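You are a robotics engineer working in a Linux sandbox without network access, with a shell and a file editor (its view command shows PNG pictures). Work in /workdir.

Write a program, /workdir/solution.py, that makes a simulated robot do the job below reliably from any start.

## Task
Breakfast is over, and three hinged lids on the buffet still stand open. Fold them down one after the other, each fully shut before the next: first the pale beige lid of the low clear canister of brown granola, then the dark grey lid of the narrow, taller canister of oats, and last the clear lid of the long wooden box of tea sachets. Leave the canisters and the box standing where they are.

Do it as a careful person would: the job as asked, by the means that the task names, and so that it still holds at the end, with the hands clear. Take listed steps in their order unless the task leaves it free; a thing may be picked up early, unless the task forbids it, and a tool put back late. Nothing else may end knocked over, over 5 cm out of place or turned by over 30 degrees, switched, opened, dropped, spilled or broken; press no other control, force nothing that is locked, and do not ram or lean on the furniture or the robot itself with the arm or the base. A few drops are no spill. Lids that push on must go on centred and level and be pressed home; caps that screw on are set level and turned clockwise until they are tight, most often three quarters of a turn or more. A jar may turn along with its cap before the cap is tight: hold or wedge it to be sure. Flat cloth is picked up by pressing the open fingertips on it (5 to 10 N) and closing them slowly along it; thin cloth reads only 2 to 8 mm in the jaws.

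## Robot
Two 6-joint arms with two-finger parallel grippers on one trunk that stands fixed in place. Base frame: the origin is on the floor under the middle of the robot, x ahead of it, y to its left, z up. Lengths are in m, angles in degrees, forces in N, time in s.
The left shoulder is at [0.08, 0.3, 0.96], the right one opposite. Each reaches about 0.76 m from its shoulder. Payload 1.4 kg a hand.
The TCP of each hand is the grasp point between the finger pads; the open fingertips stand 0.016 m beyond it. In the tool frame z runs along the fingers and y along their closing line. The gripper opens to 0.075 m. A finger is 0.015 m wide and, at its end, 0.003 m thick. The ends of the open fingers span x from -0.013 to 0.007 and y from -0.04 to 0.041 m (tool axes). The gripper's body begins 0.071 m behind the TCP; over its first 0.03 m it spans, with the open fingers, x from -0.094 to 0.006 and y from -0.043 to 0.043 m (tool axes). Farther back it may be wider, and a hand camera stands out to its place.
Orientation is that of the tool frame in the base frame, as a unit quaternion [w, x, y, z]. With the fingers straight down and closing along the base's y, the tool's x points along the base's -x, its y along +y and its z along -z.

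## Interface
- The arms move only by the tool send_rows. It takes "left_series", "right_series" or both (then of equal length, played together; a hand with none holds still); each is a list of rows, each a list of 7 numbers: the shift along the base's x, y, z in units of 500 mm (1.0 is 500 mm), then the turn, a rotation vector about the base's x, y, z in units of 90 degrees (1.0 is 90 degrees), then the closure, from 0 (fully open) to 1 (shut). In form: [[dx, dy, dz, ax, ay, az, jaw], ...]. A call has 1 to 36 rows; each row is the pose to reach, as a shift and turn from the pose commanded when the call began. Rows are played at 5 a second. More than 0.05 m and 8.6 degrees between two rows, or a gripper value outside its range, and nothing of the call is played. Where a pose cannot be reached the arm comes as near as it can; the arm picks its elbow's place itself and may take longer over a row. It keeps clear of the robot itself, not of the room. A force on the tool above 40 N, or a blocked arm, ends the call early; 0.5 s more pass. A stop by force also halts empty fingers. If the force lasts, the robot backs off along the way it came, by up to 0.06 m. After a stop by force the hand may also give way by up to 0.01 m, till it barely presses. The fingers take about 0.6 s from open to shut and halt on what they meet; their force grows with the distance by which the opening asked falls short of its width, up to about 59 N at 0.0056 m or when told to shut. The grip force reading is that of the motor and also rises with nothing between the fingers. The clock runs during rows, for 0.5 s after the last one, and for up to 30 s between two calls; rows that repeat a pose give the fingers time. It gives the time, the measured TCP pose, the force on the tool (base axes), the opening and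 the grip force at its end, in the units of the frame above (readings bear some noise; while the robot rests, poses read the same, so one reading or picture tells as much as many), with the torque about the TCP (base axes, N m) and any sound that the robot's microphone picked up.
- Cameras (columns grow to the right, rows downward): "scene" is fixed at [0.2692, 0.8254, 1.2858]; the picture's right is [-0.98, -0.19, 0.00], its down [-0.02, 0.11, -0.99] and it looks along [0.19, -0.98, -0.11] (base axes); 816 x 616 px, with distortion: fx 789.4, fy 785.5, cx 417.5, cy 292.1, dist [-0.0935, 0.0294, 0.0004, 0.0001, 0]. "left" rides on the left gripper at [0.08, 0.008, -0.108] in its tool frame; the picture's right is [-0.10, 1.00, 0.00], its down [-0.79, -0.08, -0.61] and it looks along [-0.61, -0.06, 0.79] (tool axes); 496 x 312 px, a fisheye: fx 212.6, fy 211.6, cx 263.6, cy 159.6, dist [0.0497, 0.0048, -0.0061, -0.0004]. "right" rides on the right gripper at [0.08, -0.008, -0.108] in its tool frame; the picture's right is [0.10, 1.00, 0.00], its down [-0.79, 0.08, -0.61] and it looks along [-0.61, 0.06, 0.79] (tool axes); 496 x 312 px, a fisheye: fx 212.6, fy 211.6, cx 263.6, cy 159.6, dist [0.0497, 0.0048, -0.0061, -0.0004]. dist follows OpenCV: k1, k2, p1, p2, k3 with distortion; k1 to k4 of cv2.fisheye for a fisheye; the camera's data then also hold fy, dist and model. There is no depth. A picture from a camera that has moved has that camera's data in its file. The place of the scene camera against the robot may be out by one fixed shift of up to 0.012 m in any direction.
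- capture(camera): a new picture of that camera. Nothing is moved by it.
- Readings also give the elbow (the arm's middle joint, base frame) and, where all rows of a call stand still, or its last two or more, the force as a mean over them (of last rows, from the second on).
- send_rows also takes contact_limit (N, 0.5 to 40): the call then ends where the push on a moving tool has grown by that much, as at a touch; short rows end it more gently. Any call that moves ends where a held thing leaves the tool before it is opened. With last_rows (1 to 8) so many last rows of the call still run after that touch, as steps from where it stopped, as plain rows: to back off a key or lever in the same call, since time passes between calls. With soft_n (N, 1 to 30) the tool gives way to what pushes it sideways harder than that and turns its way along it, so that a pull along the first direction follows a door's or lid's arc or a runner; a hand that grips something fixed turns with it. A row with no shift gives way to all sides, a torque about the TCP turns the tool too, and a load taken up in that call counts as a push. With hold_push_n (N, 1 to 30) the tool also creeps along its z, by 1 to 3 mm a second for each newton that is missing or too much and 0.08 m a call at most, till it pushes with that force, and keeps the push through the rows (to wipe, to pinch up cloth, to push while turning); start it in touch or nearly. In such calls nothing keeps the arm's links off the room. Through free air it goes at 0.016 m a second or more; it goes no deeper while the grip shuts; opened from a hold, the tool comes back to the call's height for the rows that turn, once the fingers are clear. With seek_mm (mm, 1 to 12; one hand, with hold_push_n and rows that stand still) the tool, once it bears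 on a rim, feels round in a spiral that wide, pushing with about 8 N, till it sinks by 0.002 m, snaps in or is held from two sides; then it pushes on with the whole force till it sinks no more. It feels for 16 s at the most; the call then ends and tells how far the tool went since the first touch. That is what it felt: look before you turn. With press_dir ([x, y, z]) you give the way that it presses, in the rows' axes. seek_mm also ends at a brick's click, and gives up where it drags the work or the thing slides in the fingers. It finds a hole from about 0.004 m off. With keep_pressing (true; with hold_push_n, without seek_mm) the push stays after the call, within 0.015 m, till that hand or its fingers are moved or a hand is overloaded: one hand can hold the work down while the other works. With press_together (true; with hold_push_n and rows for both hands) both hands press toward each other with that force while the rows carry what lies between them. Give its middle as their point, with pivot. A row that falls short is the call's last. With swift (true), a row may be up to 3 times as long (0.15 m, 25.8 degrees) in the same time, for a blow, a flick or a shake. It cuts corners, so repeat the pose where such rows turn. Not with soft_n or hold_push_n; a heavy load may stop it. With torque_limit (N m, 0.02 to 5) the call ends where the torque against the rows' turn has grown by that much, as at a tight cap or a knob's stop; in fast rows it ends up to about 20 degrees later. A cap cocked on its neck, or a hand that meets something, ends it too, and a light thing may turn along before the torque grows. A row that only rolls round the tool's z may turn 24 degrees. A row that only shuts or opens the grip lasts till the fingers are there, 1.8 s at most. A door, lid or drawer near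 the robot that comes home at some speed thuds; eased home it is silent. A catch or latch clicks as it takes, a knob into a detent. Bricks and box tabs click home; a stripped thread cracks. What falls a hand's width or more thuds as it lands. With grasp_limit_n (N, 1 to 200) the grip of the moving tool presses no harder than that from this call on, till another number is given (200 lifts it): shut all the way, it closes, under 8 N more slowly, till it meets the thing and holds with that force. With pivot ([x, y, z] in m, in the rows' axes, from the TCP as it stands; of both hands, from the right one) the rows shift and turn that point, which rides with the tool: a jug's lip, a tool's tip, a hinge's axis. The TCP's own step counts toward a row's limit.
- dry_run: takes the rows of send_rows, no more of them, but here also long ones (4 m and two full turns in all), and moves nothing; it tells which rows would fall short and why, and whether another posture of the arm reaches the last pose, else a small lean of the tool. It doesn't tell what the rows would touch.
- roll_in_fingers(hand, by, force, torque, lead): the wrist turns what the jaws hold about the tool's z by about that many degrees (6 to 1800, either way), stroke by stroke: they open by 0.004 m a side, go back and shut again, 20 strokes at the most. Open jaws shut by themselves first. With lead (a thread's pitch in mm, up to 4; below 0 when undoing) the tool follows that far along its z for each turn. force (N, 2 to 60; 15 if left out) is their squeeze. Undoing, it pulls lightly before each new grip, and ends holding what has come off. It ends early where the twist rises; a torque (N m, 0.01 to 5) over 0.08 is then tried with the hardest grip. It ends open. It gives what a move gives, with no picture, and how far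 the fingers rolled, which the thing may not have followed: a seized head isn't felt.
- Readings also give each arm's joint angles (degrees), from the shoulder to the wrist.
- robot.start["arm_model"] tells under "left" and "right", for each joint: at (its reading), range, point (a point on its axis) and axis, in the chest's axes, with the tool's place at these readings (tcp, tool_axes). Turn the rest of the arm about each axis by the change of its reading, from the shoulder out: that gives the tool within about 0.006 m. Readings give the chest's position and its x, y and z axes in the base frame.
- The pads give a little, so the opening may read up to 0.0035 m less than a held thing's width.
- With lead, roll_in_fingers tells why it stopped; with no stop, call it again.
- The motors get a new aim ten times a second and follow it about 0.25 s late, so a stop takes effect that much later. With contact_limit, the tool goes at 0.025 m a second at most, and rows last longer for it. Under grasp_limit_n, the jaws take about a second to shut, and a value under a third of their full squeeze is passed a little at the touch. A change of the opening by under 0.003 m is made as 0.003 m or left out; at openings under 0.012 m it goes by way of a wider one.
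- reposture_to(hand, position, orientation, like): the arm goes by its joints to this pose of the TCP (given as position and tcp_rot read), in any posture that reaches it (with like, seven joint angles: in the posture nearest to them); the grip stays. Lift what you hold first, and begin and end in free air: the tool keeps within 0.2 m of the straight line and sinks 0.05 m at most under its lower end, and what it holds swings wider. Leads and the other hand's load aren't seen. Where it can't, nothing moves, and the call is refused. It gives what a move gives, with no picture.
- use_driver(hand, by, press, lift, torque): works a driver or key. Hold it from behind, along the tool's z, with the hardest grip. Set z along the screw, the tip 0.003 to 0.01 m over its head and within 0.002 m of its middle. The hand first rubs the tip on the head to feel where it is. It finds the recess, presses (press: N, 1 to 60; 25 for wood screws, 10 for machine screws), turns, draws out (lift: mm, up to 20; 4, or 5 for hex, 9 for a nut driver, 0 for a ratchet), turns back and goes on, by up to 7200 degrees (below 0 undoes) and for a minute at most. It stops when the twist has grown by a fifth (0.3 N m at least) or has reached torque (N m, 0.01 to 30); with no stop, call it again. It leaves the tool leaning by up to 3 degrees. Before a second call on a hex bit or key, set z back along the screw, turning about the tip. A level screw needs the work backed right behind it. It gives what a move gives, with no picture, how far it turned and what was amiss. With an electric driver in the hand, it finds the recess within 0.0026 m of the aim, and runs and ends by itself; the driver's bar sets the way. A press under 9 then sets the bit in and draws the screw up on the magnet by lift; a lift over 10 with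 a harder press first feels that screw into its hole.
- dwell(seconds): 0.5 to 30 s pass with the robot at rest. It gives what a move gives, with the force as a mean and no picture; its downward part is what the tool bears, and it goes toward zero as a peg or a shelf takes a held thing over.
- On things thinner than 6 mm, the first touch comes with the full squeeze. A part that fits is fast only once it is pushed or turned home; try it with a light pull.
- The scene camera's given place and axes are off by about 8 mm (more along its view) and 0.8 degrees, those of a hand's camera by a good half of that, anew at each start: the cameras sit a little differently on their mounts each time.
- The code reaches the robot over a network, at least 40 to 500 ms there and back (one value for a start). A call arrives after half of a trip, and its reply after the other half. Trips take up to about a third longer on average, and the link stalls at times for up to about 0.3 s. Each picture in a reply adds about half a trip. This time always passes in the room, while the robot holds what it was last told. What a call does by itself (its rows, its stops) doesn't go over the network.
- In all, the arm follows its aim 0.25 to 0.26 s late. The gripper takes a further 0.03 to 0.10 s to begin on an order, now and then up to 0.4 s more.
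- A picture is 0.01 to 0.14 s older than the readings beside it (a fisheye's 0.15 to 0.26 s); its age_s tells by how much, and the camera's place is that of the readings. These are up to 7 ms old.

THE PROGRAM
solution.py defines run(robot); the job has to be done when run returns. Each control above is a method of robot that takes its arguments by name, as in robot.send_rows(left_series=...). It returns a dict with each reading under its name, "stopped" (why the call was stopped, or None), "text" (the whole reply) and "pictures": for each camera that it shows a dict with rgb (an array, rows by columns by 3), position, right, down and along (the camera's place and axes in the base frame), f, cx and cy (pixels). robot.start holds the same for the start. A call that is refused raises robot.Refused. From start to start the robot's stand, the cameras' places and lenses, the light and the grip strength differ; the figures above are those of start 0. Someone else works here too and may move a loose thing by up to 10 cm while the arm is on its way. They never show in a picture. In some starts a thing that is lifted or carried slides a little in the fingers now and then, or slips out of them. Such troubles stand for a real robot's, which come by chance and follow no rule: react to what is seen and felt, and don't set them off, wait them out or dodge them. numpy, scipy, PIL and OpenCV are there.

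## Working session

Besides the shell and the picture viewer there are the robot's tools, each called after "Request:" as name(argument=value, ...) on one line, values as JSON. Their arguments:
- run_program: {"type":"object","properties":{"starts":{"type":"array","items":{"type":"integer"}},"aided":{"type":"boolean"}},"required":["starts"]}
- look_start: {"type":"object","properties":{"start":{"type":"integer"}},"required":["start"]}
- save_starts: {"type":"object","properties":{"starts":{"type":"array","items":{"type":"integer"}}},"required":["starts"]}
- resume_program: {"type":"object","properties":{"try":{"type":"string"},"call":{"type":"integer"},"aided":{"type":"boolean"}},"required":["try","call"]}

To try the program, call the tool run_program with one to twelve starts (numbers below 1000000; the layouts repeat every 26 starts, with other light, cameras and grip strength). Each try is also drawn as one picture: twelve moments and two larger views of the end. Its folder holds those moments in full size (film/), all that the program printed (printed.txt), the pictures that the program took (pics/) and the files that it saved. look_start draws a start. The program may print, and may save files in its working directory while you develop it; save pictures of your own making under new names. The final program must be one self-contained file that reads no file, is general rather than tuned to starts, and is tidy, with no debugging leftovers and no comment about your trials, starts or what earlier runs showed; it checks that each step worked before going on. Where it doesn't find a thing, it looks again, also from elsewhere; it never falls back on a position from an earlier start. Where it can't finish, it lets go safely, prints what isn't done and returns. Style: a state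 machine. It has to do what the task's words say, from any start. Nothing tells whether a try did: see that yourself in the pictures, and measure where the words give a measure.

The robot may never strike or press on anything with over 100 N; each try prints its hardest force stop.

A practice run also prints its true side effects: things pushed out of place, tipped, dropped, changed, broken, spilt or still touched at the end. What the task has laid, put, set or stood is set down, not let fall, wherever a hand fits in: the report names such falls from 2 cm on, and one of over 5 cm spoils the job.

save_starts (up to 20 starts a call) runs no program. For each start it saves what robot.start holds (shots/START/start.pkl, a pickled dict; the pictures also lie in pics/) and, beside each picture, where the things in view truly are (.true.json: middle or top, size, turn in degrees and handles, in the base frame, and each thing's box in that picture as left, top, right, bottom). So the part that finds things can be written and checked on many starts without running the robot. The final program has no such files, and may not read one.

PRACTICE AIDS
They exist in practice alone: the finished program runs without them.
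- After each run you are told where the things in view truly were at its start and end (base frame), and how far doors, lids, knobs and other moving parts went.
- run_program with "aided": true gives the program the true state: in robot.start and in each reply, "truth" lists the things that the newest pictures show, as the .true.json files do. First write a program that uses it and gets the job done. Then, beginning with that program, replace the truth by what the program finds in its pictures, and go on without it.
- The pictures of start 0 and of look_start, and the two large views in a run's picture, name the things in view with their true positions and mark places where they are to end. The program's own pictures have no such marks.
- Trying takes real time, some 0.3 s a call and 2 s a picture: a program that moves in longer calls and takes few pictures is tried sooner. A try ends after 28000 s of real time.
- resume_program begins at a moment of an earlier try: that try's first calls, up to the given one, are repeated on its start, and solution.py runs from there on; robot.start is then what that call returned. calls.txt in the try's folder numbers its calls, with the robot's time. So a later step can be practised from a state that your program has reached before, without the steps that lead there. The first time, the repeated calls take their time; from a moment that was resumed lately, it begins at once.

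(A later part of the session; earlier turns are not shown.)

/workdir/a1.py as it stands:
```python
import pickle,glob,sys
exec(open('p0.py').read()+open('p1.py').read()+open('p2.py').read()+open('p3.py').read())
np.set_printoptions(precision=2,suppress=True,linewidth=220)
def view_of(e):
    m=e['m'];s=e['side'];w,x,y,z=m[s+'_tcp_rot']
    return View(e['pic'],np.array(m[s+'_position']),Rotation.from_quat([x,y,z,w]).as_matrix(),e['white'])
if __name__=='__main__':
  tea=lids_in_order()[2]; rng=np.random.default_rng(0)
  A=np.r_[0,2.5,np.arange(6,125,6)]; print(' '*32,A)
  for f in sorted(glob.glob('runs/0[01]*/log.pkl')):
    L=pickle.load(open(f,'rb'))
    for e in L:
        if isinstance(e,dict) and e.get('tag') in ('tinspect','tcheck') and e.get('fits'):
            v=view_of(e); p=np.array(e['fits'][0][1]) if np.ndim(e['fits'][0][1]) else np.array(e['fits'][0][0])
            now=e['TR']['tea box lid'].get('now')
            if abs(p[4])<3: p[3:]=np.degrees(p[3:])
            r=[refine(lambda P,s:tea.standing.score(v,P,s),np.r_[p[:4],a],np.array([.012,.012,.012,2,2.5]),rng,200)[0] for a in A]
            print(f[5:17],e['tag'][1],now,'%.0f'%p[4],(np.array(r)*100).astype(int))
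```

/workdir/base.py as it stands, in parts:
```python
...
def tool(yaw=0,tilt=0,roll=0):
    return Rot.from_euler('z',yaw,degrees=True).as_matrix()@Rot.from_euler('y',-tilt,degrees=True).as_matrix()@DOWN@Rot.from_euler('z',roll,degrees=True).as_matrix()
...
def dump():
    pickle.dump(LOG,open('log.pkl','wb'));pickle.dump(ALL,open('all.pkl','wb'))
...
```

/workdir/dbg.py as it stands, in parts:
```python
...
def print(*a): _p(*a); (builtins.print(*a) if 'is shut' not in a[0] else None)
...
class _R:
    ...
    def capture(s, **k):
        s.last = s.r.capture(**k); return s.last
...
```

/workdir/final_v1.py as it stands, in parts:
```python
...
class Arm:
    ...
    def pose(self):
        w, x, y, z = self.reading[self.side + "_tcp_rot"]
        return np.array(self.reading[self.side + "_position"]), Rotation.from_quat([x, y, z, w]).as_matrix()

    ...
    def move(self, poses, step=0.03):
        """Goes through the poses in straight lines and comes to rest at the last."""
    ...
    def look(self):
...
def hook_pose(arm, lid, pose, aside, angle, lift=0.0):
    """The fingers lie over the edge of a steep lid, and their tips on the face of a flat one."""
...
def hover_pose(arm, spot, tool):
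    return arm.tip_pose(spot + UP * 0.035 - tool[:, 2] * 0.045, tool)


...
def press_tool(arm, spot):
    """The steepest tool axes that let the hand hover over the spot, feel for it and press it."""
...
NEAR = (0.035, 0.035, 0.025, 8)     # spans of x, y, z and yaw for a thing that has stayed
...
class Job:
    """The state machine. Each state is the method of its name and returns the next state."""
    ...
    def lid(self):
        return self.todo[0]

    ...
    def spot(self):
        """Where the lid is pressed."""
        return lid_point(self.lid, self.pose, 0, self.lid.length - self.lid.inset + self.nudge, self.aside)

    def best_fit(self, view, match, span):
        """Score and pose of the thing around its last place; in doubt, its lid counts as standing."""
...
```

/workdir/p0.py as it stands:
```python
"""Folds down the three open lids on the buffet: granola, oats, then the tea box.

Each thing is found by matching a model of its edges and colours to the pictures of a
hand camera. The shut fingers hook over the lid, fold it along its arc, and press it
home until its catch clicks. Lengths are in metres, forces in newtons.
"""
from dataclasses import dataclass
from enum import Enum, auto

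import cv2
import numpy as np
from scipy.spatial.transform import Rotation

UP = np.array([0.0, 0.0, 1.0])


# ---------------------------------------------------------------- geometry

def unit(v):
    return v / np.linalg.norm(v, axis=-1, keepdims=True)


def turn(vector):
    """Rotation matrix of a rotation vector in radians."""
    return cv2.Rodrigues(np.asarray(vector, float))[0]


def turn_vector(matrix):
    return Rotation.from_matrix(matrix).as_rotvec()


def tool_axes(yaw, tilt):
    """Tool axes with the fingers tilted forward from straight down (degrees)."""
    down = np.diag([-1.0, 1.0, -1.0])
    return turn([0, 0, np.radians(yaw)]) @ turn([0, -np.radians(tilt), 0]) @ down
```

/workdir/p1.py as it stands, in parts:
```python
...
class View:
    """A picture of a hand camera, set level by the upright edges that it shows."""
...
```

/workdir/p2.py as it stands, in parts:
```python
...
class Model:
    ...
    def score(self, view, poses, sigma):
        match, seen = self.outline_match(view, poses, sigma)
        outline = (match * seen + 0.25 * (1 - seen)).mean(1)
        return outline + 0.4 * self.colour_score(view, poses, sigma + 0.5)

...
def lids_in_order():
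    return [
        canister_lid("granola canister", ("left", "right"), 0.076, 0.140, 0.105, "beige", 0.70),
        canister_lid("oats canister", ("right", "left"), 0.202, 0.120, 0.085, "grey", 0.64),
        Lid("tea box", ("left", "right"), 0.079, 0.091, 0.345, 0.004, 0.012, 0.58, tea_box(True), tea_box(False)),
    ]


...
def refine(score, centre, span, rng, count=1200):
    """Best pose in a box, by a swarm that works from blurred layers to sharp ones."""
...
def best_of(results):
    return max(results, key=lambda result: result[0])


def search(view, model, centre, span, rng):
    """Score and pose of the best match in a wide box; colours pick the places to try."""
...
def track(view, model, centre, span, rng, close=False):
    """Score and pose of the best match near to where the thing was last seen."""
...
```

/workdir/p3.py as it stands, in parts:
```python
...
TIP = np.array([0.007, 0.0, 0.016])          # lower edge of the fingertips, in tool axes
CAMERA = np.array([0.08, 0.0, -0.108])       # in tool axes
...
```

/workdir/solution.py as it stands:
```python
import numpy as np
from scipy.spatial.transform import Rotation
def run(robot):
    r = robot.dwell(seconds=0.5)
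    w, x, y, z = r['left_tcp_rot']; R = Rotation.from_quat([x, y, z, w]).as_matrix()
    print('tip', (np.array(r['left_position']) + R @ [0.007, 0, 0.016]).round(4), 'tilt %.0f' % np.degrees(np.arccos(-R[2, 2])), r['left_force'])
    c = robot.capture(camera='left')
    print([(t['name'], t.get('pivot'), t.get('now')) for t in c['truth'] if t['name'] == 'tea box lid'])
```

Request:
resume_program(try="020_start1010", call=57, aided=true)

```text
start 1010: the program ran to its end; ended at 133 s after 2 calls; force stops 0; side effects: teabox is still touched; picture: runs/023_start1010/film.png
truly, at the start (base frame, m): granola canister lid middle [0.545, 0.13, 1.051], turned to 95.0 degrees (shut 0.0, open 150.0); oats canister lid middle [0.575, -0.01, 1.165], turned to 70.0 degrees (shut 0.0, open 150.0); tea box lid middle [0.692, 0.125, 1.022], turned to 65.0 degrees (shut 0.0, open 100.0); napkin wad middle [0.434, -0.144, 0.983], turned -90.0 degrees; granola canister middle [0.46, 0.13, 0.938], turned -90.0 degrees; napkin holder middle [0.434, -0.118, 0.97], turned -90.0 degrees; pineapple slice middle [0.509, 0.406, 0.913], turned -93.0 degrees; pineapple slice middle [0.514, 0.396, 0.932], turned 95.0 degrees; napkin wad middle [0.434, -0.127, 0.98], turned -90.0 degrees; napkin wad middle [0.434, -0.109, 0.977], turned -90.0 degrees; serving board middle [0.553, -0.309, 0.92], turned -90.0 degrees; napkin wad middle [0.434, -0.092, 0.974], turned -90.0 degrees; cheese slice middle [0.399, -0.541, 0.924], turned 40.0 degrees; cheese slice middle [0.397, -0.543, 0.915], turned -38.0 degrees; cheese slice middle [0.41, -0.546, 0.912], turned -64.0 degrees; cheese slice middle [0.411, -0.55, 0.921], turned 14.0 degrees
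truly, at the end (base frame, m): granola canister lid middle [0.458, 0.13, 0.981], turned to -0.0 degrees (shut 0.0, open 150.0); oats canister lid middle [0.527, -0.01, 1.107], turned to -0.0 degrees (shut 0.0, open 150.0); tea box lid middle [0.679, 0.126, 0.982], turned to 2.6 degrees (shut 0.0, open 100.0); tea sachet middle [0.66, 0.265, 0.936], turned -96.0 degrees; tea sachet middle [0.672, 0.264, 0.936], turned -96.0 degrees; tea sachet middle [0.654, 0.197, 0.936], turned -96.0 degrees; tea sachet middle [0.684, 0.263, 0.936], turned -96.0 degrees; tea sachet middle [0.666, 0.196, 0.936], turned -96.0 degrees; tea sachet middle [0.678, 0.195, 0.936], turned -96.0 degrees; tea bag middle [0.696, 0.261, 0.936], turned -96.0 degrees; tea bag middle [0.69, 0.194, 0.936], turned -96.0 degrees; tea sachet middle [0.647, 0.129, 0.936], turned -96.0 degrees; tea sachet middle [0.659, 0.128, 0.936], turned -96.0 degrees; tea sachet middle [0.671, 0.127, 0.936], turned -96.0 degrees; tea box middle [0.68, 0.126, 0.937], turned -96.0 degrees; tea bag middle [0.683, 0.126, 0.936], turned -96.0 degrees
truly, parts that move: granola canister lid turns from 0 (shut) to 150 (open) degrees: 95 at the start, -0 to 95 on the way, -0 at the end; oats canister lid turns from 0 (shut) to 150 (open) degrees: 70 at the start, -0 to 70 on the way, -0 at the end; tea box lid turns from 0 (shut) to 100 (open) degrees: 65 at the start, 2.3 to 65 on the way, 2.6 at the end
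tip [0.6453 0.2512 0.9806] tilt 45 [-0.4, 0.6, -2.0]
[('tea box lid', [0.726, 0.122, 0.979], 2.6)]
```

```bash
cd /workdir && cp final_v1.py solution.py && python - <<'EOF'
from PIL import Image
n=['062','064','070','077']
im=[Image.open(f'runs/020_start1010/pics/{k}_left.png') for k in n]
W=Image.new('RGB',(992,624))
for i,m in enumerate(im): W.paste(m,(496*(i%2),312*(i//2)))
W.resize((1488,936)).save('pics/s1010.png')
EOF
```

```text
(no output)
```

View /workdir/pics/s1010.png

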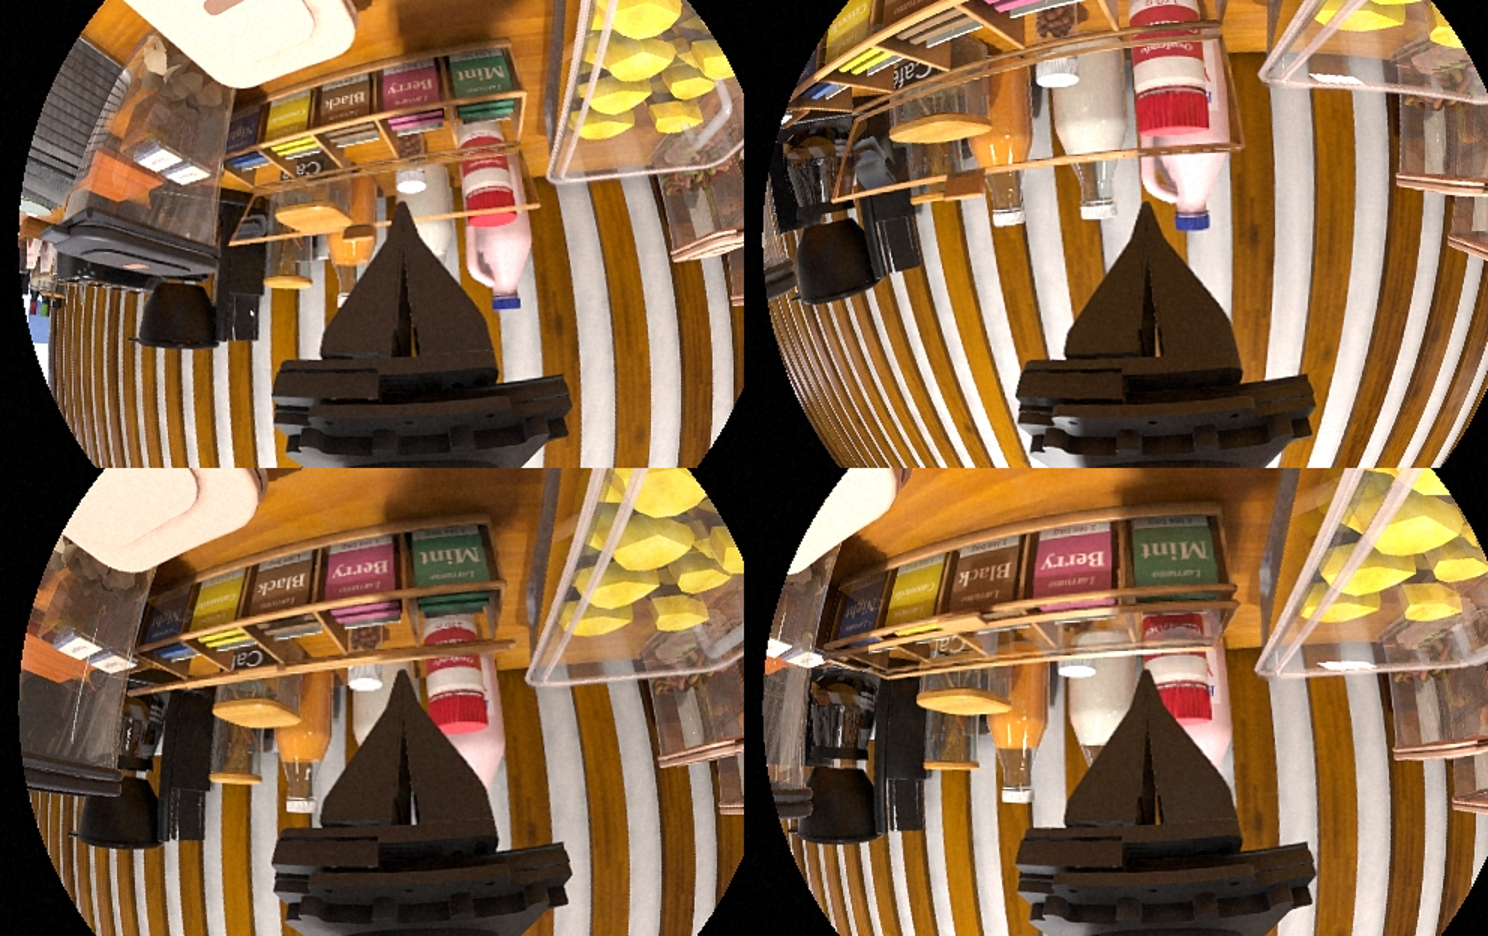

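```bash
cd /workdir && cat > probe2.py <<'EOF'
import numpy as np
from scipy.spatial.transform import Rotation
def run(robot):
    r = robot.dwell(seconds=0.5)
    w, x, y, z = r['left_tcp_rot']; R = Rotation.from_quat([x, y, z, w]).as_matrix()
    print('tip', (np.array(r['left_position']) + R @ [0.007, 0, 0.016]).round(4), 'tilt %.0f' % np.degrees(np.arccos(-R[2, 2])), r['left_force'])
    c = robot.capture(camera='left')
    print([(t['name'], t.get('pivot'), t.get('now')) for t in c['truth'] if t['name'] == 'tea box lid'])
EOF
cp probe2.py solution.py
```

```text
(no output)
```

Request:
resume_program(try="020_start1010", call=51, aided=true)

```text
start 1010: the program ran to its end; ended at 120 s after 2 calls; force stops 0; side effects: none; picture: runs/024_start1010/film.png
truly, at the start (base frame, m): granola canister lid middle [0.545, 0.13, 1.051], turned to 95.0 degrees (shut 0.0, open 150.0); oats canister lid middle [0.575, -0.01, 1.165], turned to 70.0 degrees (shut 0.0, open 150.0); tea box lid middle [0.692, 0.125, 1.022], turned to 65.0 degrees (shut 0.0, open 100.0); napkin wad middle [0.434, -0.144, 0.983], turned -90.0 degrees; granola canister middle [0.46, 0.13, 0.938], turned -90.0 degrees; napkin holder middle [0.434, -0.118, 0.97], turned -90.0 degrees; pineapple slice middle [0.509, 0.406, 0.913], turned -93.0 degrees; pineapple slice middle [0.514, 0.396, 0.932], turned 95.0 degrees; napkin wad middle [0.434, -0.127, 0.98], turned -90.0 degrees; napkin wad middle [0.434, -0.109, 0.977], turned -90.0 degrees; serving board middle [0.553, -0.309, 0.92], turned -90.0 degrees; napkin wad middle [0.434, -0.092, 0.974], turned -90.0 degrees; cheese slice middle [0.399, -0.541, 0.924], turned 40.0 degrees; cheese slice middle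 [0.397, -0.543, 0.915], turned -38.0 degrees; cheese slice middle [0.41, -0.546, 0.912], turned -64.0 degrees; cheese slice middle [0.411, -0.55, 0.921], turned 14.0 degrees
truly, at the end (base frame, m): granola canister lid middle [0.458, 0.13, 0.981], turned to -0.0 degrees (shut 0.0, open 150.0); oats canister lid middle [0.527, -0.01, 1.107], turned to -0.0 degrees (shut 0.0, open 150.0); tea box lid middle [0.67, 0.125, 0.998], turned to 23.2 degrees (shut 0.0, open 100.0); tea sachet middle [0.636, 0.194, 0.936], turned -92.0 degrees; tea sachet middle [0.638, 0.262, 0.936], turned -92.0 degrees; tea sachet middle [0.648, 0.194, 0.936], turned -92.0 degrees; tea sachet middle [0.65, 0.262, 0.936], turned -92.0 degrees; tea sachet middle [0.66, 0.193, 0.936], turned -92.0 degrees; tea sachet middle [0.662, 0.261, 0.936], turned -92.0 degrees; tea bag middle [0.672, 0.193, 0.936], turned -92.0 degrees; tea bag middle [0.674, 0.261, 0.936], turned -92.0 degrees; tea sachet middle [0.634, 0.126, 0.936], turned -92.0 degrees; tea sachet middle [0.646, 0.126, 0.936], turned -92.0 degrees; tea sachet middle [0.658, 0.125, 0.936], turned -92.0 degrees; tea box middle [0.667, 0.125, 0.937], turned -92.0 degrees; tea bag middle [0.67, 0.125, 0.936], turned -92.0 degrees
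truly, parts that move: granola canister lid turns from 0 (shut) to 150 (open) degrees: 95 at the start, -0 to 95 on the way, -0 at the end; oats canister lid turns from 0 (shut) to 150 (open) degrees: 70 at the start, -0 to 70 on the way, -0 at the end; tea box lid turns from 0 (shut) to 100 (open) degrees: 65 at the start, 23.2 to 65 on the way, 23.2 at the end
tip [0.6385 0.2409 1.0063] tilt 41 [6.1, 0.3, 2.2]
[('tea box lid', [0.713, 0.124, 0.979], 23.2)]
```

Request:
resume_program(try="020_start1010", call=52, aided=true)

```text
start 1010: the program ran to its end; ended at 122 s after 2 calls; force stops 0; side effects: none; picture: runs/025_start1010/film.png
truly, at the start (base frame, m): granola canister lid middle [0.545, 0.13, 1.051], turned to 95.0 degrees (shut 0.0, open 150.0); oats canister lid middle [0.575, -0.01, 1.165], turned to 70.0 degrees (shut 0.0, open 150.0); tea box lid middle [0.692, 0.125, 1.022], turned to 65.0 degrees (shut 0.0, open 100.0); napkin wad middle [0.434, -0.144, 0.983], turned -90.0 degrees; granola canister middle [0.46, 0.13, 0.938], turned -90.0 degrees; napkin holder middle [0.434, -0.118, 0.97], turned -90.0 degrees; pineapple slice middle [0.509, 0.406, 0.913], turned -93.0 degrees; pineapple slice middle [0.514, 0.396, 0.932], turned 95.0 degrees; napkin wad middle [0.434, -0.127, 0.98], turned -90.0 degrees; napkin wad middle [0.434, -0.109, 0.977], turned -90.0 degrees; serving board middle [0.553, -0.309, 0.92], turned -90.0 degrees; napkin wad middle [0.434, -0.092, 0.974], turned -90.0 degrees; cheese slice middle [0.399, -0.541, 0.924], turned 40.0 degrees; cheese slice middle [0.397, -0.543, 0.915], turned -38.0 degrees; cheese slice middle [0.41, -0.546, 0.912], turned -64.0 degrees; cheese slice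 middle [0.411, -0.55, 0.921], turned 14.0 degrees
truly, at the end (base frame, m): granola canister lid middle [0.458, 0.13, 0.981], turned to -0.0 degrees (shut 0.0, open 150.0); oats canister lid middle [0.527, -0.01, 1.107], turned to -0.0 degrees (shut 0.0, open 150.0); tea box lid middle [0.67, 0.125, 0.998], turned to 23.2 degrees (shut 0.0, open 100.0); tea sachet middle [0.638, 0.262, 0.936], turned -92.0 degrees; tea sachet middle [0.636, 0.194, 0.936], turned -92.0 degrees; tea sachet middle [0.65, 0.262, 0.936], turned -92.0 degrees; tea sachet middle [0.648, 0.194, 0.936], turned -92.0 degrees; tea sachet middle [0.662, 0.261, 0.936], turned -92.0 degrees; tea sachet middle [0.66, 0.193, 0.936], turned -92.0 degrees; tea bag middle [0.674, 0.261, 0.936], turned -92.0 degrees; tea bag middle [0.672, 0.193, 0.936], turned -92.0 degrees; tea sachet middle [0.634, 0.126, 0.936], turned -92.0 degrees; tea sachet middle [0.646, 0.126, 0.936], turned -92.0 degrees; tea sachet middle [0.658, 0.125, 0.936], turned -92.0 degrees; tea bag middle [0.67, 0.125, 0.936], turned -92.0 degrees; tea box middle [0.667, 0.125, 0.937], turned -92.0 degrees
truly, parts that move: granola canister lid turns from 0 (shut) to 150 (open) degrees: 95 at the start, -0 to 95 on the way, -0 at the end; oats canister lid turns from 0 (shut) to 150 (open) degrees: 70 at the start, -0 to 70 on the way, -0 at the end; tea box lid turns from 0 (shut) to 100 (open) degrees: 65 at the start, 23.2 to 65 on the way, 23.2 at the end
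tip [0.5966 0.2415 1.0693] tilt 43 [0.4, -0.2, -1.9]
[('tea box lid', [0.713, 0.124, 0.979], 23.2)]
```

```bash
cd /workdir && cp final_v1.py solution.py && cat runs/020_start1010/pics/070_left.json | head -c 900; ls runs | tail -3
```

```text
{"position": [0.4598, 0.2645, 1.1102], "right": [0.1768, 0.9821, 0.0654], "down": [0.1508, -0.0927, 0.9842], "along": [0.9727, -0.1642, -0.1645], "f": 212.6, "cx": 263.6, "cy": 159.6, "fy": 211.6, "dist": [0.0497, 0.0048, -0.0061, -0.0004], "model": "fisheye", "age_s": 0.228}023_start1010
024_start1010
025_start1010
```

```bash
cd /workdir && cat > b1.py <<'EOF'
from a1 import *
import json
from PIL import Image
M=np.array([[-0.10,1.0,0],[-0.79,-0.08,-0.61],[-0.61,-0.06,0.79]])
def load(f,white=None):
    p=json.load(open(f+'.json')); p['rgb']=np.array(Image.open(f+'.png').convert('RGB'))
    A=np.array([p[k] for k in('right','down','along')]); tool=Rotation.from_matrix(A.T@M).as_matrix()
    return View(p,np.array(p['position'])-tool@[.08,.008,-.108],tool,white)
if __name__=='__main__':
  d='runs/020_start1010/pics/'; w=load(d+'005_left').white; tea=lids_in_order()[2]; rng=np.random.default_rng(0)
  s,p=search(load(d+'062_left',w),tea.standing,np.array([.71,.124,.979,0,80]),np.array([.12,.12,.03,12,42]),rng); print('inspect',s,p*[1e3,1e3,1e3,1,1])
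  s,p=track(load(d+'064_left',w),tea.standing,p,np.array([.025,.025,.02,5,0]),rng,close=True); print('approach',s,p*[1e3,1e3,1e3,1,1])
  for k in ('070','077','090'):
    v=load(d+k+'_left',w)
    for m,a,sp in ((tea.standing,80,42),(tea.folded,21,24)):
        s,q=track(v,m,np.r_[p[:4],a],np.r_[.035,.035,.025,8,sp],rng); print(k,'%.2f'%s,q*[1e3,1e3,1e3,1,1])
    p=q; A=np.r_[0,2.5,np.arange(5,46,2.5)]
    print([int(100*refine(lambda P,s:tea.folded.score(v,P,s),np.r_[p[:4],a],np.array([.012,.012,.012,2,1]),rng,200)[0]) for a in A])
EOF
OMP_NUM_THREADS=1 python b1.py
cat > b2.py <<'EOF'
from a1 import *
import os
rows=[]
names={'g':'granola canister','o':'oats canister','t':'tea box'}
for f in sorted(glob.glob('runs/0*/log.pkl')):
    if int(f[5:8])<12 or int(f[5:8])==19: continue
    L=pickle.load(open(f,'rb'))
    for i,e in enumerate(L[:-1]):
        c=L[i+1]
        if e['tag'][1:]=='approach' and c['tag'][1:]=='check' and len(c['fits'])==2:
            T=c['TR'][names[e['tag'][0]]+' lid']
            if T['now']>45: continue
            r=dict(run=f[5:-8],k=e['tag'][0],now=T['now'],true=np.array(T['pivot']))
            for n,x,fit in (('I',L[i-1],L[i-1]['fits'][0][1]),('A',e,best_of(e['fits'])[1]),('C',c,c['fits'][1][1])):
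                v=view_of(x); m=x['m']; s=x['side']; w,a,b,z=m[s+'_tcp_rot']
                r[n]=dict(pose=fit,lean=v.lean,eye=v.eye,tcp=np.array(m[s+'_position']),tool=Rotation.from_quat([a,b,z,w]).as_matrix(),elbow=np.array(m[s+'_elbow']))
            rows.append(r)
pickle.dump(rows,open('rows.pkl','wb')); print(len(rows))
EOF
OMP_NUM_THREADS=1 python b2.py
cat > b3.py <<'EOF'
from a1 import *
rows=pickle.load(open('rows.pkl','rb'))
def raw(x,C,piv,fixed):
    D=x['lean']-np.eye(3)
    if fixed: return x['pose'][:3]-D@(x['tcp']+x['tool']@TIP-x['eye'])
    return x['pose'][:3]+D@(x['eye']-x['tcp']-x['tool']@piv)-D@(C['tool']@(TIP-piv))
for k in 'got':
  R=[r for r in rows if r['k']==k]; print(k,len(R),'after fold',sorted(round(r['now']) for r in R)[-5:])
  for src in 'AI':
    for name,piv,fixed in [('now',CAMERA,True),('cam',CAMERA,False)]+[('L%.2f'%l,np.array([0,0,-l]),False) for l in (.1,.2,.3)]:
        d=np.array([raw(r['C'],r['C'],piv,True)-raw(r[src],r['C'],piv,fixed) for r in R])*1e3
        print('  ',src,name,'mean',d.mean(0).round(1),'sd',d.std(0).round(1),'x',d[:,0].min().round(),d[:,0].max().round(),'z',d[:,2].min().round(),d[:,2].max().round())
EOF
python b3.py
```

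```text
inspect 0.966508674731721 [712.03 129.35 983.44  -1.21  63.73]
approach 0.6921504497427363 [707.33 128.32 992.14   0.21  63.73]
070 0.85 [723.56 142.19 985.27  -0.43 122.  ]
070 0.93 [724.52 138.88 983.42  -0.41  -3.  ]
[94, 93, 92, 90, 92, 90, 86, 88, 89, 88, 85, 85, 84, 84, 84, 84, 83, 82, 83]
077 0.76 [735.41 127.39 980.84  -5.11  79.95]
077 0.92 [730.92 130.4  985.26  -4.96   2.5 ]
[89, 92, 88, 84, 81, 78, 76, 75, 73, 73, 73, 76, 78, 78, 78, 79, 78, 75, 76]
090 0.79 [733.09 126.34 982.85  -4.85  87.94]
090 0.96 [731.98 130.98 986.26  -5.55  -0.55]
[96, 91, 86, 85, 82, 77, 77, 77, 75, 75, 74, 76, 79, 78, 79, 79, 78, 76, 76]
51
g 18 after fold [3, 3, 3, 3, 8]
   A now mean [-4.1 -5.   0.4] sd [2.5 5.3 5.2] x -8.0 3.0 z -12.0 13.0
   A cam mean [-6.1 -4.5  1.3] sd [3.4 6.7 4.4] x -14.0 -0.0 z -9.0 12.0
   A L0.10 mean [-5.1 -4.9  1.9] sd [2.4 5.9 3.6] x -10.0 1.0 z -6.0 10.0
   A L0.20 mean [-6.  -4.7  3.2] sd [3.3 6.8 3.3] x -14.0 0.0 z -4.0 10.0
   A L0.30 mean [-7.  -4.5  4.4] sd [4.7 7.9 4.2] x -17.0 3.0 z -3.0 15.0
   I now mean [-3.   0.2  1.7] sd [2.5 4.1 2.7] x -8.0 1.0 z -6.0 7.0
   I cam mean [-3.4  0.8  2.1] sd [2.2 4.2 2.5] x -9.0 -0.0 z -4.0 7.0
   I L0.10 mean [-3.2  0.4  2.2] sd [2.3 4.1 2.5] x -9.0 0.0 z -3.0 8.0
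   I L0.20 mean [-3.3  0.7  2.7] sd [2.2 4.2 2.7] x -9.0 -0.0 z -1.0 10.0
   I L0.30 mean [-3.5  0.9  3.1] sd [2.3 4.3 3.3] x -9.0 0.0 z -0.0 12.0
o 16 after fold [2, 2, 2, 9, 10]
   A now mean [-1.8  0.8  4.6] sd [6.3 6.  4.5] x -10.0 13.0 z -4.0 10.0
   A cam mean [-2.2 -0.3  4.4] sd [4.9 7.2 5.2] x -11.0 9.0 z -5.0 11.0
   A L0.10 mean [-2.1 -0.   4.8] sd [5.  6.8 3.4] x -10.0 8.0 z -1.0 10.0
   A L0.20 mean [-2.4 -0.8  4.9] sd [5.1 8.1 2.8] x -12.0 10.0 z 1.0 9.0
   A L0.30 mean [-2.7 -1.6  5.1] sd [6.3 9.8 2.5] x -14.0 12.0 z 1.0 10.0
   I now mean [1.5 0.5 3.8] sd [2.2 2.6 0.8] x -3.0 3.0 z 2.0 5.0
   I cam mean [1.5 0.4 3.7] sd [2.2 2.6 1. ] x -3.0 4.0 z 1.0 6.0
   I L0.10 mean [1.5 0.5 3.7] sd [2.2 2.6 0.9] x -3.0 4.0 z 1.0 6.0
   I L0.20 mean [1.5 0.4 3.6] sd [2.2 2.6 1. ] x -3.0 4.0 z 1.0 6.0
   I L0.30 mean [1.5 0.4 3.6] sd [2.2 2.6 1.1] x -3.0 4.0 z 1.0 6.0
t 17 after fold [3, 3, 3, 5, 5]
   A now mean [ 2.7 -2.2 -2.6] sd [6.3 3.4 2.6] x -5.0 16.0 z -7.0 3.0
   A cam mean [ 1.1 -2.4 -2.4] sd [4.2 4.1 2.6] x -4.0 10.0 z -7.0 4.0
   A L0.10 mean [ 1.7 -2.4 -1.8] sd [4.9 3.8 1.7] x -4.0 12.0 z -4.0 2.0
   A L0.20 mean [ 0.8 -2.5 -1.1] sd [3.9 4.4 1.4] x -4.0 9.0 z -3.0 2.0
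   A L0.30 mean [-0.1 -2.7 -0.5] sd [3.4 5.2 1.9] x -5.0 7.0 z -3.0 3.0
   I now mean [ 0.1 -0.2  1. ] sd [2.6 4.1 1. ] x -3.0 6.0 z -1.0 3.0
   I cam mean [ 0.2 -0.3  1. ] sd [2.5 4.3 1. ] x -3.0 5.0 z -1.0 4.0
   I L0.10 mean [ 0.2 -0.2  1. ] sd [2.5 4.3 1. ] x -3.0 6.0 z -0.0 4.0
   I L0.20 mean [ 0.2 -0.3  1. ] sd [2.5 4.4 1.1] x -3.0 5.0 z -1.0 4.0
   I L0.30 mean [ 0.3 -0.3  1. ] sd [2.4 4.5 1.2] x -3.0 5.0 z -1.0 4.0
```

```bash
cd /workdir && cat > fault3.py <<'EOF'
# folds in stages and takes a check picture at each stage
_fold = Job.do_fold
def _ff(self):
    arm = self.arm; angle = max(self.pose[4], 45); self.touched = True; keep = arm.slack.copy()
    for stop in ((50, 42, 35, 29, 23, 17, 11) if self.lid.name[0] == 't' else (38, 26, 16)):
        arm.slack = keep
        arm.move([hook_pose(arm, self.lid, self.pose, self.aside, angle + 8, 0.04)])
        arm.move([hook_pose(arm, self.lid, self.pose, self.aside, a) for a in np.linspace(angle + 13, stop, 8)], step=0.01)
        arm.move([hook_pose(arm, self.lid, self.pose, self.aside, stop + 8, 0.03)])
        t, R = arm.aim; h = hover_pose(arm, self.spot(), press_tool(arm, self.spot()))
        arm.move([(np.r_[h[0][:2], max(t[2], h[0][2])], h[1]), h])
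        _ST[0] = self.lid.name[0] + 'stage'; self.best_fit(arm.look(), track, NEAR)
        arm.move([(np.r_[h[0][:2], max(t[2], h[0][2])], h[1])]); angle = max(stop, 35)
    arm.slack = keep; self.pose[4] = 30
    return _fold(self)
Job.do_fold = _ff
EOF
cat final_v1.py dbg.py fault3.py > solution.py
```

```text
(no output)
```

Request:
run_program(starts=[26,27,28,30], aided=true)

```text
start 26: the program ran to its end; ended at 196 s after 79 calls; force stops 0; side effects: none; picture: runs/026_start26/film.png
truly, at the start (base frame, m): granola canister lid middle [0.545, 0.18, 1.051], turned to 95.0 degrees (shut 0.0, open 150.0); oats canister lid middle [0.575, 0.04, 1.165], turned to 70.0 degrees (shut 0.0, open 150.0); tea box lid middle [0.692, 0.175, 1.022], turned to 65.0 degrees (shut 0.0, open 100.0); granola canister middle [0.46, 0.18, 0.938], turned -90.0 degrees; cheese slice middle [0.397, -0.493, 0.915], turned -38.0 degrees; cheese slice middle [0.399, -0.491, 0.924], turned 40.0 degrees; cheese slice middle [0.41, -0.496, 0.912], turned -64.0 degrees; cheese slice middle [0.411, -0.5, 0.921], turned 14.0 degrees; cheese slice middle [0.399, -0.511, 0.927], turned 66.0 degrees; cheese slice middle [0.401, -0.513, 0.918], turned -12.0 degrees; cheese slice middle [0.403, -0.513, 0.909], turned -90.0 degrees; cheese platter middle [0.458, -0.496, 0.908], turned -90.0 degrees; serving board middle [0.553, -0.259, 0.92], turned -90.0 degrees; cream cheese tub middle [0.518, -0.436, 0.943], turned -75.0 degrees; pineapple slice middle [0.509, 0.456, 0.913], turned -93.0 degrees; pineapple slice middle [0.514, 0.446, 0.932], turned 95.0 degrees
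truly, at the end (base frame, m): granola canister lid middle [0.473, 0.18, 1.022], turned to 33.7 degrees (shut 0.0, open 150.0); oats canister lid middle [0.575, 0.04, 1.165], turned to 70.0 degrees (shut 0.0, open 150.0); tea box lid middle [0.692, 0.175, 1.022], turned to 65.0 degrees (shut 0.0, open 100.0); napkin wad middle [0.434, -0.094, 0.983], turned -90.0 degrees; napkin wad middle [0.434, -0.077, 0.98], turned -90.0 degrees; napkin wad middle [0.434, -0.059, 0.977], turned -90.0 degrees; napkin wad middle [0.434, -0.042, 0.974], turned -90.0 degrees; napkin holder middle [0.434, -0.068, 0.97], turned -90.0 degrees; granola canister middle [0.46, 0.18, 0.938], turned -90.0 degrees; cream cheese tub lid middle [0.518, -0.436, 0.981], turned -75.0 degrees; serving board middle [0.553, -0.259, 0.92], turned -90.0 degrees; oats canister middle [0.53, 0.04, 1.001], turned -90.0 degrees; cheese slice middle [0.399, -0.491, 0.924], turned 40.0 degrees; cheese slice middle [0.397, -0.493, 0.915], turned -38.0 degrees; cheese slice middle [0.411, -0.5, 0.921], turned 14.0 degrees; cheese slice middle [0.399, -0.511, 0.927], turned 66.0 degrees
truly, parts that move: granola canister lid turns from 0 (shut) to 150 (open) degrees: 95 at the start, 33.7 to 97.5 on the way, 33.7 at the end; oats canister lid turns from 0 (shut) to 150 (open) degrees: 70 at the start, 70 to 70 on the way, 70 at the end; tea box lid turns from 0 (shut) to 100 (open) degrees: 65 at the start, 65 to 65 on the way, 65 at the end
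Stopped at the granola canister: a move ended early (out of reach).
Not shut: the lid of the granola canister, the lid of the oats canister, the lid of the tea box.
RA 
FI 132 IN 121 AP 66 68 RE IN 85 90 85 90 RE IN 87 89 87 89 RE IN 87 85 87 85 RE IN 87 108 87 108 RE IN 91 109 91 109 RE IN 95 108 95 108 RE IN 96 113 96 113 RE IN 93 109 93 109 GI

start 27: the program ran to its end; ended at 181 s after 79 calls; force stops 0; side effects: none; picture: runs/026_start27/film.png
truly, at the start (base frame, m): granola canister lid middle [0.595, 0.08, 1.051], turned to 95.0 degrees (shut 0.0, open 150.0); oats canister lid middle [0.625, -0.06, 1.165], turned to 70.0 degrees (shut 0.0, open 150.0); tea box lid middle [0.742, 0.075, 1.022], turned to 65.0 degrees (shut 0.0, open 100.0); napkin wad middle [0.484, -0.194, 0.983], turned -90.0 degrees; napkin holder middle [0.484, -0.168, 0.97], turned -90.0 degrees; napkin wad middle [0.484, -0.177, 0.98], turned -90.0 degrees; napkin wad middle [0.484, -0.159, 0.977], turned -90.0 degrees; napkin wad middle [0.484, -0.142, 0.974], turned -90.0 degrees; pineapple slice middle [0.559, 0.356, 0.913], turned -93.0 degrees; pineapple slice middle [0.564, 0.346, 0.932], turned 95.0 degrees; pineapple slice middle [0.553, 0.446, 0.951], turned -89.0 degrees; pineapple slice middle [0.555, 0.457, 0.913], turned -88.0 degrees; granola canister middle [0.51, 0.08, 0.938], turned -90.0 degrees; serving board middle [0.603, -0.359, 0.92], turned -90.0 degrees; pineapple slice middle [0.56, 0.458, 0.932], turned -85.0 degrees; pineapple slice middle [0.613, 0.345, 0.913], turned -92.0 degrees
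truly, at the end (base frame, m): granola canister lid middle [0.525, 0.08, 1.025], turned to 36.2 degrees (shut 0.0, open 150.0); oats canister lid middle [0.625, -0.06, 1.165], turned to 70.0 degrees (shut 0.0, open 150.0); tea box lid middle [0.742, 0.075, 1.022], turned to 65.0 degrees (shut 0.0, open 100.0); napkin wad middle [0.484, -0.194, 0.983], turned -90.0 degrees; napkin wad middle [0.484, -0.177, 0.98], turned -90.0 degrees; napkin wad middle [0.484, -0.159, 0.977], turned -90.0 degrees; napkin wad middle [0.484, -0.142, 0.974], turned -90.0 degrees; napkin holder middle [0.484, -0.168, 0.97], turned -90.0 degrees; granola canister middle [0.51, 0.08, 0.938], turned -90.0 degrees; oats canister middle [0.58, -0.06, 1.001], turned -90.0 degrees; pineapple slice middle [0.564, 0.346, 0.932], turned 95.0 degrees; sugar sachet middle [0.629, -0.149, 0.972], turned -89.0 degrees; sugar sachet middle [0.629, -0.149, 0.967], turned -90.0 degrees; pineapple slice middle [0.559, 0.356, 0.913], turned -93.0 degrees; sugar sachet middle [0.629, -0.149, 0.962], turned -89.0 degrees; pineapple slice middle [0.553, 0.446, 0.951], turned -89.0 degrees
truly, parts that move: granola canister lid turns from 0 (shut) to 150 (open) degrees: 95 at the start, 36.2 to 95 on the way, 36.2 at the end; oats canister lid turns from 0 (shut) to 150 (open) degrees: 70 at the start, 70 to 70 on the way, 70 at the end; tea box lid turns from 0 (shut) to 100 (open) degrees: 65 at the start, 65 to 65 on the way, 65 at the end
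Stopped at the granola canister: a move ended early (out of reach).
Not shut: the lid of the granola canister, the lid of the oats canister, the lid of the tea box.
RA 
FI 132 IN 113 AP 81 81 RE IN 69 68 68 61 RE IN 66 65 66 57 RE IN 66 65 66 54 RE IN 58 58 58 50 RE IN 67 63 67 55 RE IN 68 68 68 57 RE IN 78 69 78 68 RE IN 88 80 87 78 GI

start 28: the program ran to its end; ended at 182 s after 79 calls; force stops 0; side effects: none; picture: runs/026_start28/film.png
truly, at the start (base frame, m): granola canister lid middle [0.545, 0.13, 1.051], turned to 95.0 degrees (shut 0.0, open 150.0); oats canister lid middle [0.575, -0.01, 1.165], turned to 70.0 degrees (shut 0.0, open 150.0); tea box lid middle [0.692, 0.125, 1.022], turned to 65.0 degrees (shut 0.0, open 100.0); napkin wad middle [0.434, -0.144, 0.983], turned -90.0 degrees; napkin holder middle [0.434, -0.118, 0.97], turned -90.0 degrees; granola canister middle [0.46, 0.13, 0.938], turned -90.0 degrees; pineapple slice middle [0.509, 0.406, 0.913], turned -93.0 degrees; napkin wad middle [0.434, -0.127, 0.98], turned -90.0 degrees; pineapple slice middle [0.514, 0.396, 0.932], turned 95.0 degrees; napkin wad middle [0.434, -0.109, 0.977], turned -90.0 degrees; serving board middle [0.553, -0.309, 0.92], turned -90.0 degrees; napkin wad middle [0.434, -0.092, 0.974], turned -90.0 degrees; cheese slice middle [0.399, -0.541, 0.924], turned 40.0 degrees; cheese slice middle [0.397, -0.543, 0.915], turned -38.0 degrees; cheese slice middle [0.41, -0.546, 0.912], turned -64.0 degrees; cheese slice middle [0.411, -0.55, 0.921], turned 14.0 degrees
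truly, at the end (base frame, m): granola canister lid middle [0.475, 0.13, 1.024], turned to 35.8 degrees (shut 0.0, open 150.0); oats canister lid middle [0.575, -0.01, 1.165], turned to 70.0 degrees (shut 0.0, open 150.0); tea box lid middle [0.692, 0.125, 1.022], turned to 65.0 degrees (shut 0.0, open 100.0); napkin wad middle [0.434, -0.144, 0.983], turned -90.0 degrees; napkin wad middle [0.434, -0.127, 0.98], turned -90.0 degrees; napkin wad middle [0.434, -0.109, 0.977], turned -90.0 degrees; napkin wad middle [0.434, -0.092, 0.974], turned -90.0 degrees; napkin holder middle [0.434, -0.118, 0.97], turned -90.0 degrees; granola canister middle [0.46, 0.13, 0.938], turned -90.0 degrees; serving board middle [0.553, -0.309, 0.92], turned -90.0 degrees; oats canister middle [0.53, -0.01, 1.001], turned -90.0 degrees; sugar sachet middle [0.579, -0.099, 0.972], turned -89.0 degrees; sugar sachet middle [0.579, -0.099, 0.967], turned -90.0 degrees; sugar sachet middle [0.579, -0.099, 0.962], turned -89.0 degrees; pineapple slice middle [0.514, 0.396, 0.932], turned 95.0 degrees; cream cheese tub lid middle [0.518, -0.486, 0.981], turned -75.0 degrees
truly, parts that move: granola canister lid turns from 0 (shut) to 150 (open) degrees: 95 at the start, 35.8 to 95 on the way, 35.8 at the end; oats canister lid turns from 0 (shut) to 150 (open) degrees: 70 at the start, 70 to 70 on the way, 70 at the end; tea box lid turns from 0 (shut) to 100 (open) degrees: 65 at the start, 65 to 65 on the way, 65 at the end
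Stopped at the granola canister: a move ended early (out of reach).
Not shut: the lid of the granola canister, the lid of the oats canister, the lid of the tea box.
RA 
FI 126 IN 116 AP 82 82 RE IN 84 76 84 75 RE IN 80 77 80 77 RE IN 84 78 84 77 RE IN 81 74 81 73 RE IN 81 81 81 81 RE IN 80 78 80 78 RE IN 87 90 87 90 RE IN 92 92 92 92 GI

start 30: the program ran to its end; ended at 182 s after 79 calls; force stops 0; side effects: none; picture: runs/026_start30/film.png
truly, at the start (base frame, m): granola canister lid middle [0.595, 0.08, 1.051], turned to 95.0 degrees (shut 0.0, open 150.0); oats canister lid middle [0.625, -0.06, 1.165], turned to 70.0 degrees (shut 0.0, open 150.0); tea box lid middle [0.742, 0.075, 1.022], turned to 65.0 degrees (shut 0.0, open 100.0); napkin wad middle [0.484, -0.194, 0.983], turned -90.0 degrees; napkin holder middle [0.484, -0.168, 0.97], turned -90.0 degrees; napkin wad middle [0.484, -0.177, 0.98], turned -90.0 degrees; napkin wad middle [0.484, -0.159, 0.977], turned -90.0 degrees; napkin wad middle [0.484, -0.142, 0.974], turned -90.0 degrees; pineapple slice middle [0.559, 0.356, 0.913], turned -93.0 degrees; pineapple slice middle [0.564, 0.346, 0.932], turned 95.0 degrees; pineapple slice middle [0.553, 0.446, 0.951], turned -89.0 degrees; pineapple slice middle [0.555, 0.457, 0.913], turned -88.0 degrees; granola canister middle [0.51, 0.08, 0.938], turned -90.0 degrees; serving board middle [0.603, -0.359, 0.92], turned -90.0 degrees; pineapple slice middle [0.56, 0.458, 0.932], turned -85.0 degrees; pineapple slice middle [0.613, 0.345, 0.913], turned -92.0 degrees
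truly, at the end (base frame, m): granola canister lid middle [0.525, 0.08, 1.025], turned to 36.1 degrees (shut 0.0, open 150.0); oats canister lid middle [0.625, -0.06, 1.165], turned to 70.0 degrees (shut 0.0, open 150.0); tea box lid middle [0.742, 0.075, 1.022], turned to 65.0 degrees (shut 0.0, open 100.0); napkin wad middle [0.484, -0.194, 0.983], turned -90.0 degrees; napkin wad middle [0.484, -0.177, 0.98], turned -90.0 degrees; napkin wad middle [0.484, -0.159, 0.977], turned -90.0 degrees; napkin wad middle [0.484, -0.142, 0.974], turned -90.0 degrees; napkin holder middle [0.484, -0.168, 0.97], turned -90.0 degrees; granola canister middle [0.51, 0.08, 0.938], turned -90.0 degrees; oats canister middle [0.58, -0.06, 1.001], turned -90.0 degrees; sugar sachet middle [0.629, -0.149, 0.972], turned -89.0 degrees; pineapple slice middle [0.564, 0.346, 0.932], turned 95.0 degrees; sugar sachet middle [0.629, -0.149, 0.967], turned -90.0 degrees
truly, parts that move: granola canister lid turns from 0 (shut) to 150 (open) degrees: 95 at the start, 36.1 to 95 on the way, 36.1 at the end; oats canister lid turns from 0 (shut) to 150 (open) degrees: 70 at the start, 70 to 70 on the way, 70 at the end; tea box lid turns from 0 (shut) to 100 (open) degrees: 65 at the start, 65 to 65 on the way, 65 at the end
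Stopped at the granola canister: a move ended early (out of reach).
Not shut: the lid of the granola canister, the lid of the oats canister, the lid of the tea box.
RA 
FI 134 IN 127 AP 94 94 RE IN 66 69 65 60 RE IN 82 75 81 74 RE IN 81 90 80 90 RE IN 79 80 79 80 RE IN 79 84 79 83 RE IN 81 92 81 92 RE IN 78 90 78 89 RE IN 70 77 70 77 GI
```

```bash
cd /workdir && cp final_v1.py solution.py && cat > b4.py <<'EOF'
import pickle,glob,numpy as np
names={'g':'granola canister','o':'oats canister','t':'tea box'}
for f in sorted(glob.glob('runs/026*/log.pkl')):
    print(f)
    for k in 'got':
        print('  ',k,' | '.join('%.0f: st %.0f/%.0f fo %.0f/%.0f'%(e['TR'][names[k]+' lid']['now'],e['fits'][0][0]*100,e['fits'][0][1][4],e['fits'][1][0]*100,e['fits'][1][1][4]) for e in pickle.load(open(f,'rb')) if e['tag'] in (k+'stage',k+'check')))
EOF
python b4.py
```

```text
runs/026_start26/log.pkl
   g 
   o 
   t 
runs/026_start27/log.pkl
   g 
   o 
   t 
runs/026_start28/log.pkl
   g 
   o 
   t 
runs/026_start30/log.pkl
   g 
   o 
   t 
```

```bash
cd /workdir && sed -n '/^ginspect/,$p' runs/026_start26/out.txt | head -16 | cut -c1-200; cat > fault3.py <<'EOF'
# folds the tea lid in stages and takes a check picture at each stage
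_fold = Job.do_fold
def _ff(self):
    if self.lid.name[0] != 't': return _fold(self)
    arm = self.arm; angle = max(self.pose[4], 45); self.touched = True; keep = arm.slack.copy()
    for stop in (48, 40, 33, 27, 21, 15, 9):
        arm.slack = keep
        arm.move([hook_pose(arm, self.lid, self.pose, self.aside, angle + 8, 0.04)])
        arm.move([hook_pose(arm, self.lid, self.pose, self.aside, a) for a in np.linspace(angle + 13, stop, 8)], step=0.01)
        arm.move([hook_pose(arm, self.lid, self.pose, self.aside, stop + 8, 0.03)])
        arm.move([hover_pose(arm, self.spot(), press_tool(arm, self.spot()))])
        _ST[0] = 'tstage'; self.best_fit(arm.look(), track, NEAR); angle = max(stop, 35)
    arm.slack = keep; self.pose[4] = 30
    return _fold(self)
Job.do_fold = _ff
_lio = lids_in_order
EOF
cat final_v1.py dbg.py fault3.py > solution.py
```

```text
ginspect
    l t 13.7 cmd [0.343 0.222 1.178] tilt 39 err [-0.  0. -0.] tip [0.347 0.222 1.156] F [-2.37, 0.57, -5.6] None [] gran=95.0 oats=70.0 tea =65.0@[0.711, 0.174, 0.979]
    lean [3.3 0.6 0. ] slack [-1.  3. -4.]
     search 1.21 [ 0.532  0.188  0.969  1.378 94.167] shift [-2.  6. -1.]
gapproach
    l t 18.7 cmd [0.504 0.201 1.153] tilt 54 err [-3. -1. -2.] tip [0.509 0.202 1.132] F [-4.92, 0.76, -4.99] None [] gran=95.0 oats=70.0 tea =65.0@[0.711, 0.174, 0.979]
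    lean [3.4 1.1 0. ] slack [-0.  1. -5.]
     track 0.66 [ 0.523  0.186  0.971  4.319 94.167] shift [-10.  -1.   2.]
     track 0.68 [ 0.535  0.183  0.969 -0.872 94.167] shift [ 3. -5.  0.]
    l t 23.2 cmd [0.594 0.178 1.155] tilt 56 err [-2. -0.  4.] tip [0.601 0.176 1.139] F [-7.53, 1.88, -6.81] None [] gran=97.5 oats=70.0 tea =65.0@[0.711, 0.174, 0.979]
    l t 29.8 cmd [0.45  0.183 1.073] tilt 20 err [ 2. -0. -4.] tip [0.45  0.184 1.047] F [8.6, -1.74, 5.2] None [] gran=36.3 oats=70.0 tea =65.0@[0.711, 0.174, 0.979]
    l t 31.6 cmd [0.46  0.184 1.114] tilt 28 err [ 1. -1. -2.] tip [0.461 0.183 1.089] F [0.68, -0.62, 0.28] None [] gran=36.3 oats=70.0 tea =65.0@[0.711, 0.174, 0.979]
    l t 32.7 cmd [0.401 0.188 1.08 ] tilt 18 err [42. -2. 27.] tip [0.442 0.187 1.084] F None None ['left hand out of reach, approached as far as the arm can: row 1 (row 1: joint 4 at its end (1 is at
grecover
    l t 34.2 cmd [0.442 0.186 1.107] tilt 24 err [-0.  0.  0.] tip [0.442 0.187 1.084] F [1.89, -0.04, 0.22] None [] gran=36.3 oats=70.0 tea =65.0@[0.711, 0.174, 0.979]
    l t 35.7 cmd [0.442 0.186 1.107] tilt 24 err [-0.  0.  0.] tip [0.442 0.187 1.084] F [1.08, -0.19, -0.13] None [] gran=36.3 oats=70.0 tea =65.0@[0.711, 0.174, 0.979]
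```

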